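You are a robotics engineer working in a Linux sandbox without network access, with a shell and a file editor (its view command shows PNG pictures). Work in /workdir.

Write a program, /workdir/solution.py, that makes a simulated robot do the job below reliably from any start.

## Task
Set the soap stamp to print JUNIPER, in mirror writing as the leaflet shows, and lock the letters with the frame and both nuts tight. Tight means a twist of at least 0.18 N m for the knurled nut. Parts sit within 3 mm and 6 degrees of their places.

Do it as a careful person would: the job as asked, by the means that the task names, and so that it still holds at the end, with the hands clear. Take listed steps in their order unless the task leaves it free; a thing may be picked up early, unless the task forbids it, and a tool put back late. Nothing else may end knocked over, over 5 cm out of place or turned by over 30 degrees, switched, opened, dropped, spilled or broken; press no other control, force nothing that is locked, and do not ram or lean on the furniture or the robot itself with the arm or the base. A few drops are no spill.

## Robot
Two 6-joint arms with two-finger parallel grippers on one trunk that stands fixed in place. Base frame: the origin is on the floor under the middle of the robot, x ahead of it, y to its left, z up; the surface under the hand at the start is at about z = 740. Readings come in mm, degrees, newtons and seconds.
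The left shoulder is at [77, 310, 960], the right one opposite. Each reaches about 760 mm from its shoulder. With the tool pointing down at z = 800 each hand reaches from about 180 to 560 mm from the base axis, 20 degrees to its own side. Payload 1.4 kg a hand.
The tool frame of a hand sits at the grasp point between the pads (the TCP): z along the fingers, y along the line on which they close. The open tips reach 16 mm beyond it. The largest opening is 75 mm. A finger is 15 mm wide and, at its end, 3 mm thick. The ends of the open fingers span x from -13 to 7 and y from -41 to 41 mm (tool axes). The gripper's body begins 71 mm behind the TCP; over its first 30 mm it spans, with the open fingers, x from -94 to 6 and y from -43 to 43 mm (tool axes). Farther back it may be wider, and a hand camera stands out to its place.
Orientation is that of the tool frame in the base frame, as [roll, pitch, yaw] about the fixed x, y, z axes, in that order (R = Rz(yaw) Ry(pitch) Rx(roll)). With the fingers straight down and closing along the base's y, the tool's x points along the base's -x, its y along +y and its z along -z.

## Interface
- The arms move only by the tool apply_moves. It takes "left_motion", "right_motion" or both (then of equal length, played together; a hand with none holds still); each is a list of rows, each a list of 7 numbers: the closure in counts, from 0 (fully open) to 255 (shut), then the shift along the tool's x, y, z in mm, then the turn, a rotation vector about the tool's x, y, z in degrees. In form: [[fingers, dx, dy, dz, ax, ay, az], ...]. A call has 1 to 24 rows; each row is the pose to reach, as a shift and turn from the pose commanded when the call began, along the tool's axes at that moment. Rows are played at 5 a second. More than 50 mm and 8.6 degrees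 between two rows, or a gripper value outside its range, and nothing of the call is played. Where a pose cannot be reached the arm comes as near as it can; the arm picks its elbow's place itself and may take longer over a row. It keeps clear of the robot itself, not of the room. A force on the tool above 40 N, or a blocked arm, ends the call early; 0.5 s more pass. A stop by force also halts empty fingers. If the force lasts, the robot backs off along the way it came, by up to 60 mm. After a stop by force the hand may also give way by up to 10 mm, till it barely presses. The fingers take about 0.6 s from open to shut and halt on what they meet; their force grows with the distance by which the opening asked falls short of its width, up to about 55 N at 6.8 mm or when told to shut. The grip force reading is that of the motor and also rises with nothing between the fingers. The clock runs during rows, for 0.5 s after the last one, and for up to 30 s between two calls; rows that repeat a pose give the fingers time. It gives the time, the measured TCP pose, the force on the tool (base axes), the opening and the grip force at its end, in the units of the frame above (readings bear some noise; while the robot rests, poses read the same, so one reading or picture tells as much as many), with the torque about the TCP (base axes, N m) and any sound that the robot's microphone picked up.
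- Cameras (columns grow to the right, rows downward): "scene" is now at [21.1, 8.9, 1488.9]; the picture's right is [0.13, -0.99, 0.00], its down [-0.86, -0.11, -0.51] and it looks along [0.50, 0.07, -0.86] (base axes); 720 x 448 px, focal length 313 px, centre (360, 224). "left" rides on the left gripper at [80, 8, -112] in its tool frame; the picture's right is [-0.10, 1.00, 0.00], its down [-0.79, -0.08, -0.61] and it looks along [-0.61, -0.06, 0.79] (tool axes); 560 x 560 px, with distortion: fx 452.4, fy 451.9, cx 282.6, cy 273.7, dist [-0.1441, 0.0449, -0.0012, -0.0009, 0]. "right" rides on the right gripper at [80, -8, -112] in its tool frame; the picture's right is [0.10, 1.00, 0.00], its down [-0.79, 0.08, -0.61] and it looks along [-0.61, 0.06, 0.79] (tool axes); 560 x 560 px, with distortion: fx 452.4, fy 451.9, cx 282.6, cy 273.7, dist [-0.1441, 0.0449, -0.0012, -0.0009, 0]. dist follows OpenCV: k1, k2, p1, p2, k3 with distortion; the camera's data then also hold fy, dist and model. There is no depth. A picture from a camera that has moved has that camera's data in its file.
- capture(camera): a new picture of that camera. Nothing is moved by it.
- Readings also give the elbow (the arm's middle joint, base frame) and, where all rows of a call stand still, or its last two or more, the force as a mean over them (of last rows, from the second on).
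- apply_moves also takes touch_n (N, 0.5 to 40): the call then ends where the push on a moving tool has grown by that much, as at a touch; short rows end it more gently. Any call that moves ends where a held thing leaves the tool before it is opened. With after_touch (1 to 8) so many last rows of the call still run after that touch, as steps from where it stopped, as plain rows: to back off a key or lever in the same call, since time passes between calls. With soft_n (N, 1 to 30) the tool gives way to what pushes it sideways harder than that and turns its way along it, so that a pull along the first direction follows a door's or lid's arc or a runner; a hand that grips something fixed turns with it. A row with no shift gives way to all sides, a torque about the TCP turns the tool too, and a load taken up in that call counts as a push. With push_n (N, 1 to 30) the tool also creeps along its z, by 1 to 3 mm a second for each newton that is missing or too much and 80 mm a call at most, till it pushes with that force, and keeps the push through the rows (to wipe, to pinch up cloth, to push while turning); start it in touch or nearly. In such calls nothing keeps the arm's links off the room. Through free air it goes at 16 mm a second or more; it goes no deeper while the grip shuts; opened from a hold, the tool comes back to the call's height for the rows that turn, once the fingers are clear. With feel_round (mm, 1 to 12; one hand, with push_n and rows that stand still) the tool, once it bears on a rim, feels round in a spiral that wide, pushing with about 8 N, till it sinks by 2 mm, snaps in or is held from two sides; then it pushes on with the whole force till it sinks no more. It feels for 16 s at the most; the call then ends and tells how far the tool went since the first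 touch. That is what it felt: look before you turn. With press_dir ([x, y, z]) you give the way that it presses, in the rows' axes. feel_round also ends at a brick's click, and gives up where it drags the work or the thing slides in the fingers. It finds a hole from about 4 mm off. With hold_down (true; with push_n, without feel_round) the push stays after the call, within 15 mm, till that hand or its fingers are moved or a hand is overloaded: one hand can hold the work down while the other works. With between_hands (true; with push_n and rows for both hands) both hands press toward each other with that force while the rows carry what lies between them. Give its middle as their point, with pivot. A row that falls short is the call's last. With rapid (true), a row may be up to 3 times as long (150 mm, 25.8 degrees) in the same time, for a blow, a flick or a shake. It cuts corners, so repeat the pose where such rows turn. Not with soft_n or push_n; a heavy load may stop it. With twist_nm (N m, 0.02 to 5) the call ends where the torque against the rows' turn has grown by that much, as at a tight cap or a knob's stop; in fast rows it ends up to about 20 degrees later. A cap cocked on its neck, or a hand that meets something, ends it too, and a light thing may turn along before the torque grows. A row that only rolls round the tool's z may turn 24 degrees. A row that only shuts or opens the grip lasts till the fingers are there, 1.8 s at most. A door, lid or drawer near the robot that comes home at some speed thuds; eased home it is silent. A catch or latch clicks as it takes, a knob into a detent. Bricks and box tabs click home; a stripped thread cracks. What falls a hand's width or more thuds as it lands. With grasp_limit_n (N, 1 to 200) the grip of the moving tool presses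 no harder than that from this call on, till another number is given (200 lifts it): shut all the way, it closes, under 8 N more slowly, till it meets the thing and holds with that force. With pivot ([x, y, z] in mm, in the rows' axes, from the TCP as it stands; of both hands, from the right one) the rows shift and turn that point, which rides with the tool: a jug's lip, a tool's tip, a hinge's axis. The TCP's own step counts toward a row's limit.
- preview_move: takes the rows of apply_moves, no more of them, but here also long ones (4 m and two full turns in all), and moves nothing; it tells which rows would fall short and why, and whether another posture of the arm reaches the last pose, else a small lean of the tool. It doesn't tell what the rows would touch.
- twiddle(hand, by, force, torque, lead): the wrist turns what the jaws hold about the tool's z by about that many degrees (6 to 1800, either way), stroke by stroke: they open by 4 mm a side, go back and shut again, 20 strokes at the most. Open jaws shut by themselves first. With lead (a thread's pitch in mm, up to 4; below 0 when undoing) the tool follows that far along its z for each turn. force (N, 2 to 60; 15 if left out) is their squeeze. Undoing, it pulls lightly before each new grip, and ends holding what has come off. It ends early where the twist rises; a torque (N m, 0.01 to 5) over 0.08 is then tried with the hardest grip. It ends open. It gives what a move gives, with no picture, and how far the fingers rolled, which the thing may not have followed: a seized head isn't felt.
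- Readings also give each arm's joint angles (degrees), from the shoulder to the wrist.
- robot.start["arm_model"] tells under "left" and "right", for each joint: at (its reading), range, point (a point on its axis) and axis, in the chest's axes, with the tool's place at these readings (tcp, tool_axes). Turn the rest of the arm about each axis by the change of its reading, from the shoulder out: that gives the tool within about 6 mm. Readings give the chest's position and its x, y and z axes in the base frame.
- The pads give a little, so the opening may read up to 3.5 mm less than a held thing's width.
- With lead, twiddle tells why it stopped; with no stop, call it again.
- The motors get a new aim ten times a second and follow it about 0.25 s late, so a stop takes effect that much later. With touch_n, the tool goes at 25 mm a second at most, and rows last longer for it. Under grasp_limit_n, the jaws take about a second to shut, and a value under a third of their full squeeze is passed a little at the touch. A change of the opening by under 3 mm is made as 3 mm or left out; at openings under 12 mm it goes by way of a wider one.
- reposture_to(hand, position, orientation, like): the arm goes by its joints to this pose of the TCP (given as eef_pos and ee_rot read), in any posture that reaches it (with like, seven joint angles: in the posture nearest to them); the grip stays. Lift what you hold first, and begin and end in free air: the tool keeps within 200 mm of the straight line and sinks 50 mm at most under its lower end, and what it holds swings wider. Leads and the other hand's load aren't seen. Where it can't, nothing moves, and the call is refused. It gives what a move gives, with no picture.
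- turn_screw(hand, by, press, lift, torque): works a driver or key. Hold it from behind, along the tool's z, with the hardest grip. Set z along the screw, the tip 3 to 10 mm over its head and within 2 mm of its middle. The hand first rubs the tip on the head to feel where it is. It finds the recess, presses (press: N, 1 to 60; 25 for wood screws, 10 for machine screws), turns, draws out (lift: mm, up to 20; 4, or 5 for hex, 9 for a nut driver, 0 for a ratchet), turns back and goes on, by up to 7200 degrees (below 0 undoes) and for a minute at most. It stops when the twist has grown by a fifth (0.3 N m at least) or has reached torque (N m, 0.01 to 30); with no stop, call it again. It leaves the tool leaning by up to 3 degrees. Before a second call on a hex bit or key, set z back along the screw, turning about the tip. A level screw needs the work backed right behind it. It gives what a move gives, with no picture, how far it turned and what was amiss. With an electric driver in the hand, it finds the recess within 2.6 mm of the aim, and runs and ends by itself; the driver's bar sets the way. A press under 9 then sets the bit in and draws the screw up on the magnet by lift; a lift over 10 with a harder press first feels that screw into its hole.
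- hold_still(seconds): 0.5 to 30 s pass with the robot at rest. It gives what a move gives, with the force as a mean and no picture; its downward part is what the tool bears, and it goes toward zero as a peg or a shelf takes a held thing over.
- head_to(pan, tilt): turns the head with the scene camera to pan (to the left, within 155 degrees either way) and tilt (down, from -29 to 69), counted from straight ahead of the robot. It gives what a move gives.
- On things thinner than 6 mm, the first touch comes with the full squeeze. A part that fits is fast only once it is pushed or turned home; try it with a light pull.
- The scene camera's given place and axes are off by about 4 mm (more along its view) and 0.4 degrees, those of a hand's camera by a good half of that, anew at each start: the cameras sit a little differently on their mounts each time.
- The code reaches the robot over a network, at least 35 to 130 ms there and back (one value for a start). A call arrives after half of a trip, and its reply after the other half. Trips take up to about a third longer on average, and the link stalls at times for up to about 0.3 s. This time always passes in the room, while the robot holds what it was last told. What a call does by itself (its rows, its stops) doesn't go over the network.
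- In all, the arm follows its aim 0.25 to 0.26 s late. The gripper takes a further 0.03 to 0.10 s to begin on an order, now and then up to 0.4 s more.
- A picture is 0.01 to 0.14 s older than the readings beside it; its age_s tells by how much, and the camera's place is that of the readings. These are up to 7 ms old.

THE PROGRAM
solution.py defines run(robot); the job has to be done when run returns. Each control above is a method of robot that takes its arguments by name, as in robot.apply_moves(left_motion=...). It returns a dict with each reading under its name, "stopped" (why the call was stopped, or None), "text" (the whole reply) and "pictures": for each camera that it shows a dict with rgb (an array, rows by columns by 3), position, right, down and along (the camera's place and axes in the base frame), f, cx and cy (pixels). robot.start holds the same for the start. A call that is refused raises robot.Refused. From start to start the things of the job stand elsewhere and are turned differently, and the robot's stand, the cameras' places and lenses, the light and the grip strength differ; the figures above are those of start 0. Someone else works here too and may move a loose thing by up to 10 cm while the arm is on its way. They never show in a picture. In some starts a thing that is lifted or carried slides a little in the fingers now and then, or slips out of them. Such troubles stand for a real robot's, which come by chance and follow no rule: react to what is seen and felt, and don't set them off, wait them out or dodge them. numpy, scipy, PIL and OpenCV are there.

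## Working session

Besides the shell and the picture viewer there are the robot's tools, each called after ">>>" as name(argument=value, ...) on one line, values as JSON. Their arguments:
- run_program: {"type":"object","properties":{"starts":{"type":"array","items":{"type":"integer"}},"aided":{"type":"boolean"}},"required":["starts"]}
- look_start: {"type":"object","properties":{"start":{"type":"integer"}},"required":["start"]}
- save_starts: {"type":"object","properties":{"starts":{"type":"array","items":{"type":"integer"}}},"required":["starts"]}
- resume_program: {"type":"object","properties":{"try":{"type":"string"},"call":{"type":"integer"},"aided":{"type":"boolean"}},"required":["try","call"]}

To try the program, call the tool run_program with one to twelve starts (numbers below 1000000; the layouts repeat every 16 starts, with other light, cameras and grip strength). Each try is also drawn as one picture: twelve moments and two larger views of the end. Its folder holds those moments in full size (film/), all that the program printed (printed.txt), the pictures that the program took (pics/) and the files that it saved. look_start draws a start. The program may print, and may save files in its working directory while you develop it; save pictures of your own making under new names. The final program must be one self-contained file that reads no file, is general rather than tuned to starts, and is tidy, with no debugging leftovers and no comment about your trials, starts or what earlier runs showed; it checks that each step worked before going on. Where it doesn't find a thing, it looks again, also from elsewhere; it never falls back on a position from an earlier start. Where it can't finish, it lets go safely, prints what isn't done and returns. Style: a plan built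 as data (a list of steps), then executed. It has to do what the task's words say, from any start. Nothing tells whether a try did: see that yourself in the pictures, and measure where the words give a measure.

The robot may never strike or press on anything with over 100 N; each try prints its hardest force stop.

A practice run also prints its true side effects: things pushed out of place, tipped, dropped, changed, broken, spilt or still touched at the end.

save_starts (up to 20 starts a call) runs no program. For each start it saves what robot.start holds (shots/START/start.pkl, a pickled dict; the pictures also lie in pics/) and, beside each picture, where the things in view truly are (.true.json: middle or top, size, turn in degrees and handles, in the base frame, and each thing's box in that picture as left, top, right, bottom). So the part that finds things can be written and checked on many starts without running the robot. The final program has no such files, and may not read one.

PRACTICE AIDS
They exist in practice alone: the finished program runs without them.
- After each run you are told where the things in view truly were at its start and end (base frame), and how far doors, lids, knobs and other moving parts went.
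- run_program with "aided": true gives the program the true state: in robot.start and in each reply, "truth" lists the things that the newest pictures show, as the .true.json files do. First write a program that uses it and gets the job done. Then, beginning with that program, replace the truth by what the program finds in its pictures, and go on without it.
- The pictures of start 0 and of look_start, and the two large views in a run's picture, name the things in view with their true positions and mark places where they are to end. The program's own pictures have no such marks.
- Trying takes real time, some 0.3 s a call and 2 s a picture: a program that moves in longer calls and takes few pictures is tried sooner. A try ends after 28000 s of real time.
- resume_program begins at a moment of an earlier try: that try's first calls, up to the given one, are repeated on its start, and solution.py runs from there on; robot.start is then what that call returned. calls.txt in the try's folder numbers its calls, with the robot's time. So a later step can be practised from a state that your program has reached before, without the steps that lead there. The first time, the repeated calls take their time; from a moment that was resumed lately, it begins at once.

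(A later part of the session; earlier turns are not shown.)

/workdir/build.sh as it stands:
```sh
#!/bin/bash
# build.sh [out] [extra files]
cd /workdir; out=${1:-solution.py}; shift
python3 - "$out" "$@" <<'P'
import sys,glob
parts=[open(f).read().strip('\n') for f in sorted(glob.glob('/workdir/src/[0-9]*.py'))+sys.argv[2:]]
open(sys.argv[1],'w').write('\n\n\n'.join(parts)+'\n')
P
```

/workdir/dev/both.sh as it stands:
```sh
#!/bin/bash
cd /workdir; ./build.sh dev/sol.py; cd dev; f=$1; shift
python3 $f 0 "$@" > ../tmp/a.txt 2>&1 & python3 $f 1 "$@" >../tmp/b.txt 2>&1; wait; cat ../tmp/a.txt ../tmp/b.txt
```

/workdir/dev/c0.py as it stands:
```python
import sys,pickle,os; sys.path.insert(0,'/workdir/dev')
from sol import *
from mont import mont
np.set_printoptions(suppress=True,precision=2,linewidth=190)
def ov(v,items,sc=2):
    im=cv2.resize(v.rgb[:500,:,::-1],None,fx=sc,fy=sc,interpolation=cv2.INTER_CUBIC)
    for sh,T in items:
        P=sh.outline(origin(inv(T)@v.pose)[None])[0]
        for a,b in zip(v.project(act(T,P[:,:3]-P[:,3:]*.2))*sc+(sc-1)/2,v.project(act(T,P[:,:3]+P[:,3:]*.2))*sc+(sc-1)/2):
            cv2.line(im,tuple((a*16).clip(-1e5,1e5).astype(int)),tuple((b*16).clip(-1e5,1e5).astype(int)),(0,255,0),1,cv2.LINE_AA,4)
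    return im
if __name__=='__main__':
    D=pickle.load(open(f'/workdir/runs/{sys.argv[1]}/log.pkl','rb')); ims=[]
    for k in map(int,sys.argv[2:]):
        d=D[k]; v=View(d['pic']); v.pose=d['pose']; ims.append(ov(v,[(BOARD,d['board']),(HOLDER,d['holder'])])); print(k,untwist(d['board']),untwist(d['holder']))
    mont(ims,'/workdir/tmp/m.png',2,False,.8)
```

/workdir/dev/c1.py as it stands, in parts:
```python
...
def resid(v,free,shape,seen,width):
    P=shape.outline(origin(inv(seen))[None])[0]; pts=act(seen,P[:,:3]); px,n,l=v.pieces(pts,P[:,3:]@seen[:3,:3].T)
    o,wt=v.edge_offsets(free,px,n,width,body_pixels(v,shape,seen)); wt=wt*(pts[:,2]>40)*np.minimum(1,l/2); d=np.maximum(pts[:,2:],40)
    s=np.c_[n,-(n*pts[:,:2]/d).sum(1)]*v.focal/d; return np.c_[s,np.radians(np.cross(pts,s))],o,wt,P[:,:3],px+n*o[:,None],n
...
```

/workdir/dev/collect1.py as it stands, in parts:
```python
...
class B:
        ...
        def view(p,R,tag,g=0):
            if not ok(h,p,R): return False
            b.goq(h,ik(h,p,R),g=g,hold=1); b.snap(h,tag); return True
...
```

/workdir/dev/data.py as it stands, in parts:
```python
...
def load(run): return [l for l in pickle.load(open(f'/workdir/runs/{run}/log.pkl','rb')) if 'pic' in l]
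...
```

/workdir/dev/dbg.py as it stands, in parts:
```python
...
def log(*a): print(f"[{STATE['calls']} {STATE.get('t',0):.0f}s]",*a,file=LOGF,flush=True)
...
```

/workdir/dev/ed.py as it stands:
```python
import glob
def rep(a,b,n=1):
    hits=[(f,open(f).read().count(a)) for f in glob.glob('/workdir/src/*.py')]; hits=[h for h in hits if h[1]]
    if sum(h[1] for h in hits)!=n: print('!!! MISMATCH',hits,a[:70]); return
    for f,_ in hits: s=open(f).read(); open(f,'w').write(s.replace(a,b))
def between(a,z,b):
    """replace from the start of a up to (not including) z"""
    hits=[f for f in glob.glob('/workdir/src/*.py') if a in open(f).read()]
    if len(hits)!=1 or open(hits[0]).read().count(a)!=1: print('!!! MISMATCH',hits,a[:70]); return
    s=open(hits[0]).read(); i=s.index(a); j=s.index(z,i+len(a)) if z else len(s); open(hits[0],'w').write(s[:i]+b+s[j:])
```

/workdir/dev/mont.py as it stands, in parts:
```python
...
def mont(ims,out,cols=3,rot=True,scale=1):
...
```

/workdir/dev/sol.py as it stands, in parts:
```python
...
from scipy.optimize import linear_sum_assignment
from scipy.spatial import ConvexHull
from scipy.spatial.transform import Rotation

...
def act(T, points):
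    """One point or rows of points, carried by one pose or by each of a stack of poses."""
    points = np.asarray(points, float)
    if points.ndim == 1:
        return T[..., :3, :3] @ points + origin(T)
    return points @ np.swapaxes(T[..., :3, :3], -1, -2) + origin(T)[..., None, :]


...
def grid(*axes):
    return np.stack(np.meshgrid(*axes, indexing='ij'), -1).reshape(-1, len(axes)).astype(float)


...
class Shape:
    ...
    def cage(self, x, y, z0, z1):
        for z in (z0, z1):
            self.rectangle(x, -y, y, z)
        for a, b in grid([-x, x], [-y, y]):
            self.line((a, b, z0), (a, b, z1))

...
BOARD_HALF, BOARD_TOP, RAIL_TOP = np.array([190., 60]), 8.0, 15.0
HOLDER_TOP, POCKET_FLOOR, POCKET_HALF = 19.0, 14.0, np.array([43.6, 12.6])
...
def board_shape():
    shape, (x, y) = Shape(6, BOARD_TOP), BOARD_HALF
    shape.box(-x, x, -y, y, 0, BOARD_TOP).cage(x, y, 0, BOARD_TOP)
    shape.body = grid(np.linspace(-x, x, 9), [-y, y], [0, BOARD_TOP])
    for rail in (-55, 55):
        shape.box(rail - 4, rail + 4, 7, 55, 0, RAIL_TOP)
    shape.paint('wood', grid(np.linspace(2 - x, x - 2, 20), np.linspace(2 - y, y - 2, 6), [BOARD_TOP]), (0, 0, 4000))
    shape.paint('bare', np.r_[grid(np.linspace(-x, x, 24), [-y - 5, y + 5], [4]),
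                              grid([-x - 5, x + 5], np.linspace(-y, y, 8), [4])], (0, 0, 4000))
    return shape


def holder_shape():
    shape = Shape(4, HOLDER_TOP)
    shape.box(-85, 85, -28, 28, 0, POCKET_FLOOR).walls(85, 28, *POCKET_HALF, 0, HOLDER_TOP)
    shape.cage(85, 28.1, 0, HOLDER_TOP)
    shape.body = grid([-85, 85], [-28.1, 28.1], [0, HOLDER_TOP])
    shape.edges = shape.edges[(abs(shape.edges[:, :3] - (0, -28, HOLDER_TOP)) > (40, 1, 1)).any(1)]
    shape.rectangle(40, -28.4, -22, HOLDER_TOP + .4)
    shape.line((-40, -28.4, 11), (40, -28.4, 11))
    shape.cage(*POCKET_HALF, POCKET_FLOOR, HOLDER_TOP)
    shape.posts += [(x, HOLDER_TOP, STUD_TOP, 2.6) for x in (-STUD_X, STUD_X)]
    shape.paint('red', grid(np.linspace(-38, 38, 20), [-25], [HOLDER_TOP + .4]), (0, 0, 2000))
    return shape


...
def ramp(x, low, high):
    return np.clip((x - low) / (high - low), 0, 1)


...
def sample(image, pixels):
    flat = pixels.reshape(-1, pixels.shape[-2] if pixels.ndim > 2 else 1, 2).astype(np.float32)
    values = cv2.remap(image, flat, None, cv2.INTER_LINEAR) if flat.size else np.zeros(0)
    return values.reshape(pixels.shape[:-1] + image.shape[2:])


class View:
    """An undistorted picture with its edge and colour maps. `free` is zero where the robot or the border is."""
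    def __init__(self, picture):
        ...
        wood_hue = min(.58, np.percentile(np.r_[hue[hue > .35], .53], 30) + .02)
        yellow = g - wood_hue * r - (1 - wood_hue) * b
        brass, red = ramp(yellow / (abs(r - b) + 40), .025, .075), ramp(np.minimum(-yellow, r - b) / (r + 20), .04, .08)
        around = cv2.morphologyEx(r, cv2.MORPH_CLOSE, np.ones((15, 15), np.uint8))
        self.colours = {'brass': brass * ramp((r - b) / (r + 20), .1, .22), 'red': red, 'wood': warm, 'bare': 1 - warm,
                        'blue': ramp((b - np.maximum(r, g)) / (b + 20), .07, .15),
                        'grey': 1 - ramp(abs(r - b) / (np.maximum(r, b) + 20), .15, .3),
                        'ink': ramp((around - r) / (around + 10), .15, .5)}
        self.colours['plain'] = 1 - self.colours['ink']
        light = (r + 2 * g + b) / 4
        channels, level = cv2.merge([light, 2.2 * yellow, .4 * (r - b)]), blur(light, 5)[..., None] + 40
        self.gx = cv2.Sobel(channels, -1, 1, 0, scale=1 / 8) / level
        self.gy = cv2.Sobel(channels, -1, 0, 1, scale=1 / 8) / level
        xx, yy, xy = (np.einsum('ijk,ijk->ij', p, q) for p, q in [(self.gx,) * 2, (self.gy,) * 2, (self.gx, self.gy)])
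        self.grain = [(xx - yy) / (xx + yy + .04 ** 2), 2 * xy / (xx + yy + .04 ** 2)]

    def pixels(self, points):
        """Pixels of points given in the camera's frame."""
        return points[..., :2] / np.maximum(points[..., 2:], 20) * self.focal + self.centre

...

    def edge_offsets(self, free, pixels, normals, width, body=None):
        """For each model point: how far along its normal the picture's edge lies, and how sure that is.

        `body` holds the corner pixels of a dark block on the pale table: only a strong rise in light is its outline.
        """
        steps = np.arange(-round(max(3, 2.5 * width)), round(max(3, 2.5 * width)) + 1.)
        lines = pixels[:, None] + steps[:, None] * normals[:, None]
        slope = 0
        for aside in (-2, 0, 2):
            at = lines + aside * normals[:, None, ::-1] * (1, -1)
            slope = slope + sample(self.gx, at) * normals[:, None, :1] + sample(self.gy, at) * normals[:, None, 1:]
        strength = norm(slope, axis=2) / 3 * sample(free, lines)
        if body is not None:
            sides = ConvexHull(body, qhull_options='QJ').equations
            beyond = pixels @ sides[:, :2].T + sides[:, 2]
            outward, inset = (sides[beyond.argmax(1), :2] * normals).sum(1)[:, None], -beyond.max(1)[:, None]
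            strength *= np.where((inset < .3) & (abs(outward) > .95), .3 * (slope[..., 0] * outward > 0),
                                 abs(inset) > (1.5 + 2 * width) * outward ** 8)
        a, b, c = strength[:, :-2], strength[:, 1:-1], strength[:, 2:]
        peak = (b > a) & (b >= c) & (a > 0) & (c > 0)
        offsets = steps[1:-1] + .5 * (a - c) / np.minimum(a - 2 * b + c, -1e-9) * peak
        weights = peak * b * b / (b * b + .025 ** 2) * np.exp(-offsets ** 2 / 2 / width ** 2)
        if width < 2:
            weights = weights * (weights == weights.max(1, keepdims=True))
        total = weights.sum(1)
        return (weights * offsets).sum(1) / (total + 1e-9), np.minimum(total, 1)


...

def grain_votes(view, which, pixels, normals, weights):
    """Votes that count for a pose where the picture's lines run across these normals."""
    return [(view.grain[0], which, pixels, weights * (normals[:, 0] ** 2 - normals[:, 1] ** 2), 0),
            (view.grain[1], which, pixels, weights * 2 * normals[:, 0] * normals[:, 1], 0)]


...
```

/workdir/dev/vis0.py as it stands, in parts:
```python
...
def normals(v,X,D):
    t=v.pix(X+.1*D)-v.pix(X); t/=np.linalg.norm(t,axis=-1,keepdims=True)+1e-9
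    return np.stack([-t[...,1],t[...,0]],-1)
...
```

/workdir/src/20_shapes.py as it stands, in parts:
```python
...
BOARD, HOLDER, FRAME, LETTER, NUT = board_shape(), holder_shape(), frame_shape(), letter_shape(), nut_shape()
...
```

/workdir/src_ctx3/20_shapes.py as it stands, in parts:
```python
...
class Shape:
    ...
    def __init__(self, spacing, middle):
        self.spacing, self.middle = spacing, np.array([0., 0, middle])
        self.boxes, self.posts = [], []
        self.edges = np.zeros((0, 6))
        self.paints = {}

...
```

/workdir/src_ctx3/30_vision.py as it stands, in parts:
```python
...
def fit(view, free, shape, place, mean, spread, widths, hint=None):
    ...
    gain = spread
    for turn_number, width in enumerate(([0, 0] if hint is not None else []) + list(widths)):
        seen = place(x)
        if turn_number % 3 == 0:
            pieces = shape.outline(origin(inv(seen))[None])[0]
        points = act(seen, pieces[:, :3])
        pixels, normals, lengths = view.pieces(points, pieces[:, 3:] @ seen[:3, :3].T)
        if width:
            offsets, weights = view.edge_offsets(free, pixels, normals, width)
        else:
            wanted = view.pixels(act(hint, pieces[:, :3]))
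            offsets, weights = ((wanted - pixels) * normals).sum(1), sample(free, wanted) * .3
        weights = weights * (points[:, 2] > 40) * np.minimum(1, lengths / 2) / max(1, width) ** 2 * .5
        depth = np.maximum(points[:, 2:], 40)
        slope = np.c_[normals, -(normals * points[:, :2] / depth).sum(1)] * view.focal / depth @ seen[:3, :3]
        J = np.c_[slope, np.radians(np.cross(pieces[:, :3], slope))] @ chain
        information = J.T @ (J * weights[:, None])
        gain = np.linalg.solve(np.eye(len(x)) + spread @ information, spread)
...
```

View /workdir/tmp/m.png

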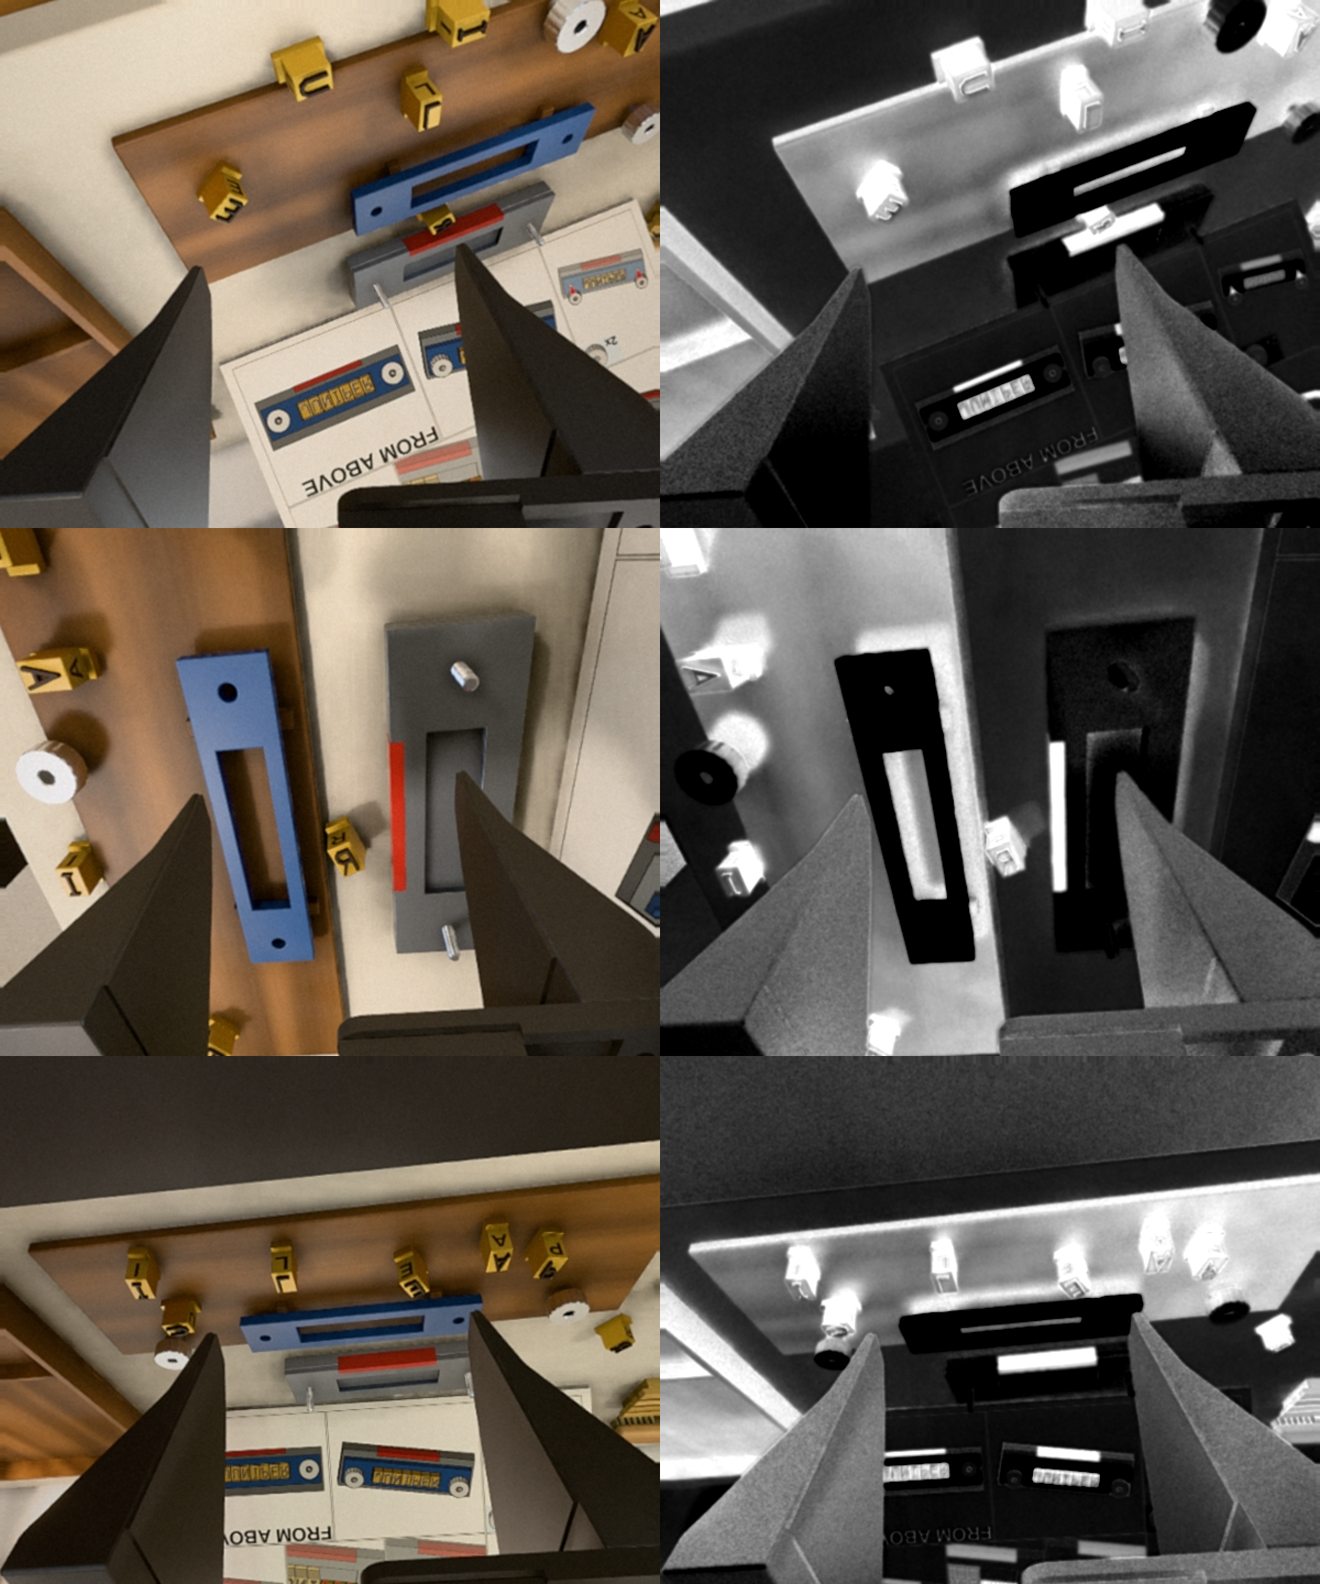

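```bash
cd /workdir && cp src_ctx3/* src/ && cd dev && cat > /tmp/e.py <<'E'
from ed import *
between('''    def edge_offsets(self, free''','''def grain_votes''','''    def edge_offsets(self, free, pixels, normals, width, patches=()):
        """For each model point: how far along its normal the picture's edge lies, and how sure that is.

        A patch is a map and the camera-frame corners of a convex body within which the map is high. Where there are
        patches, only their borders count from afar, as they cannot be taken for other edges.
        """
        steps = np.arange(-round(max(3, 2.5 * width)), round(max(3, 2.5 * width)) + 1.)
        lines = pixels[:, None] + steps[:, None] * normals[:, None]
        band = [lines + aside * normals[:, None, ::-1] * (1, -1) for aside in (-2, 0, 2)]
        slope = sum(sample(self.gx, at) * normals[:, None, :1] + sample(self.gy, at) * normals[:, None, 1:] for at in band)
        strength = sharp = norm(slope, axis=2) / 3 * (not patches or width < 2)
        for image, corners in patches:
            sides = ConvexHull(self.pixels(corners), qhull_options='QJ').equations
            beyond = pixels @ sides[:, :2].T + sides[:, 2]
            outward, gap = (sides[beyond.argmax(1), :2] * normals).sum(1)[:, None], abs(beyond.max(1))[:, None]
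            fall = np.maximum(1e-9, -outward * np.gradient(sum(sample(image, at) for at in band), axis=1) / 3)
            strength = np.where((gap < .7) & (abs(outward) > .95), sharp * ramp(fall, 0, .01) if width < 2 else .4 * fall,
                                strength * (gap > 3 * outward ** 8))
        strength *= sample(free, lines)
        a, b, c = strength[:, :-2], strength[:, 1:-1], strength[:, 2:]
        peak = (b > a) & (b >= c) & (a > 0) & (c > 0)
        offsets = steps[1:-1] + .5 * (a - c) / np.minimum(a - 2 * b + c, -1e-9) * peak
        weights = peak * b * b / (b * b + .025 ** 2) * np.exp(-offsets ** 2 / 2 / width ** 2)
        if width < 2 or patches:
            weights = weights * (weights == weights.max(1, keepdims=True))
        total = weights.sum(1)
        return (weights * offsets).sum(1) / (total + 1e-9), np.minimum(total, 1)

    def patches(self, shape, seen):
        return [(self.colours[colour], act(seen, corners)) for colour, corners in shape.patches]


''')
rep('''            offsets, weights = view.edge_offsets(free, pixels, normals, width)
''','''            offsets, weights = view.edge_offsets(free, pixels, normals, width, view.patches(shape, seen))
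''')
rep('''        self.boxes, self.posts = [], []
''','''        self.boxes, self.posts, self.patches = [], [], []
''')
rep('''    for rail in (-55, 55):''','''    shape.patches = [('warmth', grid(np.linspace(-x, x, 9), [-y, y], [0, BOARD_TOP]))]
    for rail in (-55, 55):''')
rep('''    shape.cage(85, 28.1, 0, HOLDER_TOP)
''','''    shape.cage(85, 28.1, 0, HOLDER_TOP)
    shape.patches = [('shade', grid([-85, 85], [-28.1, 28.1], [0, HOLDER_TOP])),
                     ('warmth', np.r_[grid([-40, 40], [-28.4, -22], [HOLDER_TOP + .4]), grid([-40, 40], [-28.4], [11])])]
''')
rep('''        self.colours['plain'] = 1 - self.colours['ink']
        light = (r + 2 * g + b) / 4
''','''        light = (r + 2 * g + b) / 4
        self.colours.update(plain=1 - self.colours['ink'], warmth=(r - b) / (r + 20), shade=-np.log(light + 40))
''')
rep("from scipy.spatial.transform","from scipy.spatial import ConvexHull\nfrom scipy.spatial.transform")
E
cat > /workdir/e.sh <<'E'
#!/bin/bash
cd /workdir/dev; (echo "from ed import *"; cat) | python3 -; cd ..; ./build.sh dev/sol.py
E
chmod +x /workdir/e.sh; /workdir/e.sh < /tmp/e.py; sed -i 's/body_pixels(v,shape,seen)/v.patches(shape,seen)/' c1.py; ./both.sh c1.py
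```

```text
[405. 140. 740.   0.   0. -90.] [528. 140. 740.   0.   0. -90.]
0 [-14.77  30.78  -8.76   5.04   2.82  -2.51] rms 0.59 [25, 165] [0.39 0.58]
1 [ 0.78  0.96 -0.54  0.18 -0.1   0.02] rms 0.62 [89, 182] [0.7  0.69]
2 [ 3.96  3.14 -1.11  0.47 -0.62  0.04] rms 0.50 [59, 206] [0.75 0.72]
3 [48.26 44.07 -7.29  6.47 -7.77 -2.28] rms 0.70 [41, 112] [0.7  0.55]
4 [-1.43  0.8   0.54  0.17  0.14  0.02] rms 0.39 [114, 205] [0.89 0.68]
5 [ 32.63 -10.16  15.65  -2.1   -5.25  -4.  ] rms 0.62 [57, 135] [0.61 0.47]
6 [19.54  5.5  12.87  1.89 -5.15 -0.16] rms 0.79 [36, 74] [0.6  0.39]
7 [ -2.54 -12.15   4.35  -3.35   1.13  -0.84] rms 0.72 [52, 89] [0.73 0.48]
8 [-4.05 -0.45  1.48 -0.05  0.71  0.73] rms 0.54 [83, 164] [0.72 0.71]
9 [-1.51 -2.53  0.01 -0.39  0.28  0.29] rms 0.61 [34, 159] [0.73 0.6 ]
10 [ 0.85 -0.99  0.49 -0.07 -0.15  0.06] rms 0.44 [41, 162] [0.88 0.64]
11 [ 0.98  0.25  1.17  0.2  -0.34  0.  ] rms 0.48 [43, 196] [0.91 0.64]
12 [-0.5  -0.07  0.81 -0.06  0.01  0.02] rms 0.52 [50, 175] [0.77 0.62]
13 [ 1.84  5.6   2.88  1.26 -0.42  0.13] rms 0.58 [36, 152] [0.55 0.78]
14 [ -1.75 -12.88   4.65  -3.35   0.93  -0.86] rms 0.69 [65, 87] [0.75 0.48]
15 [ -1.86 -11.05   8.26  -2.67   0.83  -0.92] rms 0.71 [66, 84] [0.72 0.36]
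16 [  2.32 -13.3    2.52  -3.44  -0.03  -1.18] rms 0.69 [63, 99] [0.75 0.56]
17 [-1.19  5.61  0.6   1.34  0.06  0.13] rms 0.55 [16, 190] [0.97 0.72]
18 [ 1.    5.9   1.12  1.41 -0.39 -0.07] rms 0.55 [13, 174] [0.96 0.69]
19 [ 1.12  1.21  0.03  0.3  -0.37 -0.12] rms 0.45 [11, 177] [0.87 0.76]
20 [-2.39 -1.64  0.79 -0.2   0.35 -0.03] rms 0.42 [13, 211] [0.46 0.69]
21 [-9.09 -3.24 -0.02 -0.4   1.46  0.63] rms 0.60 [12, 192] [0.42 0.63]
22 [-4.97 -2.79  1.08 -0.41  0.88  0.1 ] rms 0.44 [13, 208] [0.48 0.67]
23 [-2.53  0.96  0.43 -0.06  0.18 -0.07] rms 0.48 [26, 188] [0.75 0.62]
24 [-1.8  -1.7   0.08 -0.2   0.26  0.05] rms 0.47 [33, 177] [0.78 0.61]
25 [-1.84 -0.79  0.08 -0.03  0.3   0.07] rms 0.44 [36, 181] [0.83 0.63]
26 [ 12.71 -23.19  11.39  -5.54  -2.9   -2.01] rms 0.69 [16, 149] [0.38 0.5 ]
27 [  8.28 -23.28  11.65  -5.43  -1.98  -1.39] rms 0.68 [21, 144] [0.46 0.5 ]
28 [  8.88 -22.69  11.78  -5.43  -2.04  -1.53] rms 0.69 [17, 146] [0.43 0.47]
29 [-0.57 -2.6   0.09 -0.51  0.    0.36] rms 0.61 [27, 164] [0.65 0.59]
30 [-0.18 -3.19 -0.09 -0.66 -0.05  0.22] rms 0.63 [30, 169] [0.72 0.6 ]
31 [-2.08 -2.58  0.6  -0.55  0.34  0.3 ] rms 0.56 [31, 205] [0.7  0.63]
[343.  20. 740.   0.   0. -89.] [463.  41. 740.   0.   0. -88.]
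0 [ 0.86 -0.93  1.39 -0.02 -0.2   0.04] rms 0.47 [88, 223] [0.74 0.68]
1 [-0.57  1.45  0.55  0.32  0.12 -0.05] rms 0.48 [112, 153] [0.87 0.64]
2 [ 6.92 10.45  0.    1.95 -0.87 -0.41] rms 0.64 [115, 112] [0.74 0.43]
3 [0.08 0.98 0.62 0.19 0.06 0.13] rms 0.50 [82, 211] [0.78 0.73]
4 [-0.67  2.92  0.89  0.49  0.08 -0.07] rms 0.54 [93, 100] [0.83 0.66]
5 [ 1.55  1.31  1.46  0.36 -0.22 -0.08] rms 0.51 [76, 190] [0.89 0.63]
6 [-2.56 -2.44  1.06 -0.42  0.7  -0.01] rms 0.51 [23, 188] [0.69 0.64]
7 [-9.13 10.59  4.57  2.97  1.77 -0.35] rms 0.71 [5, 163] [0.31 0.58]
8 [-2.4  -2.24  4.14 -0.58  0.62  0.02] rms 0.52 [49, 127] [0.68 0.63]
9 [ 5.27  5.28  6.55  1.84 -1.87 -0.12] rms 0.65 [63, 96] [0.73 0.51]
10 [-0.45 -2.02  0.63 -0.34 -0.06  0.19] rms 0.57 [21, 156] [0.58 0.64]
11 [ 0.99  0.55  0.38  0.28 -0.19 -0.03] rms 0.40 [15, 229] [0.69 0.79]
12 [ 0.25 -0.49  0.37  0.01 -0.03 -0.05] rms 0.51 [66, 163] [0.77 0.57]
13 [-1.72 -1.99  0.77 -0.31  0.45 -0.03] rms 0.52 [34, 190] [0.75 0.65]
14 [ 0.38 -0.54  0.32 -0.06  0.04  0.05] rms 0.38 [0, 238] [0.26 0.79]
15 [ 0.51 -0.9  -0.47 -0.15  0.01  0.03] rms 0.37 [0, 238] [0.26 0.79]
16 [ 1.14 -0.05  0.31  0.03 -0.1  -0.01] rms 0.35 [0, 239] [0.   0.79]
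17 [ 0.91 -0.1   0.14  0.06 -0.14 -0.16] rms 0.38 [38, 232] [0.75 0.79]
18 [ 0.68 -0.02  0.04  0.08 -0.12 -0.15] rms 0.42 [24, 234] [0.67 0.79]
19 [ 1.67 -1.08  0.13 -0.11 -0.3  -0.06] rms 0.42 [25, 223] [0.7  0.77]
20 [-0.25 -0.08  0.73  0.   -0.04 -0.1 ] rms 0.57 [38, 166] [0.72 0.61]
21 [ 0.28 -0.9   0.28 -0.14 -0.14 -0.11] rms 0.60 [41, 154] [0.76 0.58]
22 [ 1.34  2.78  2.62  0.52 -0.31 -0.25] rms 0.53 [39, 161] [0.73 0.62]
23 [ 2.71 -1.58  3.93 -0.07 -1.02 -0.17] rms 0.80 [67, 96] [0.7  0.57]
24 [-5.9  -6.05  4.74 -1.1   1.02 -0.09] rms 0.69 [75, 121] [0.77 0.53]
25 [ 1.24 -4.43  4.98 -0.65 -0.65 -0.2 ] rms 0.82 [71, 96] [0.73 0.53]
26 [-2.24 -3.31  0.44 -0.62  0.58 -0.02] rms 0.53 [20, 186] [0.66 0.65]
27 [-2.36 -3.1   0.   -0.57  0.61 -0.09] rms 0.54 [14, 182] [0.62 0.64]
28 [-2.09 -3.3   0.56 -0.66  0.58 -0.19] rms 0.58 [20, 169] [0.63 0.62]
29 [ 2.08 -4.62  1.55 -0.94 -0.54  0.29] rms 0.54 [28, 181] [0.62 0.66]
30 [ 6.45  1.8  -0.06 -0.25 -1.46 -0.07] rms 0.54 [19, 169] [0.48 0.53]
31 [11.08  8.65  8.3   2.26 -2.31 -1.9 ] rms 0.69 [4, 160] [0.22 0.51]
```

```bash
cd /workdir/dev && cat > c3.py <<'E'
from c1 import *
run=sys.argv[1]; D=pickle.load(open(f'/workdir/runs/{run}/log.pkl','rb')); F=pickle.load(open(f'/workdir/tmp/free_{run}.pkl','rb')); ims=[]
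for k in map(int,sys.argv[2:]):
    v=View(D[k]['pic']); v.pose=F[k]['pose']; ims.append(ov(v,[(BOARD,F[k]['board']),(HOLDER,F[k]['holder'])]))
mont(ims,'/workdir/tmp/m.png',2,False,.8)
E
python3 c3.py 015_start6 0 3 7 26
```

```text
(no output)
```

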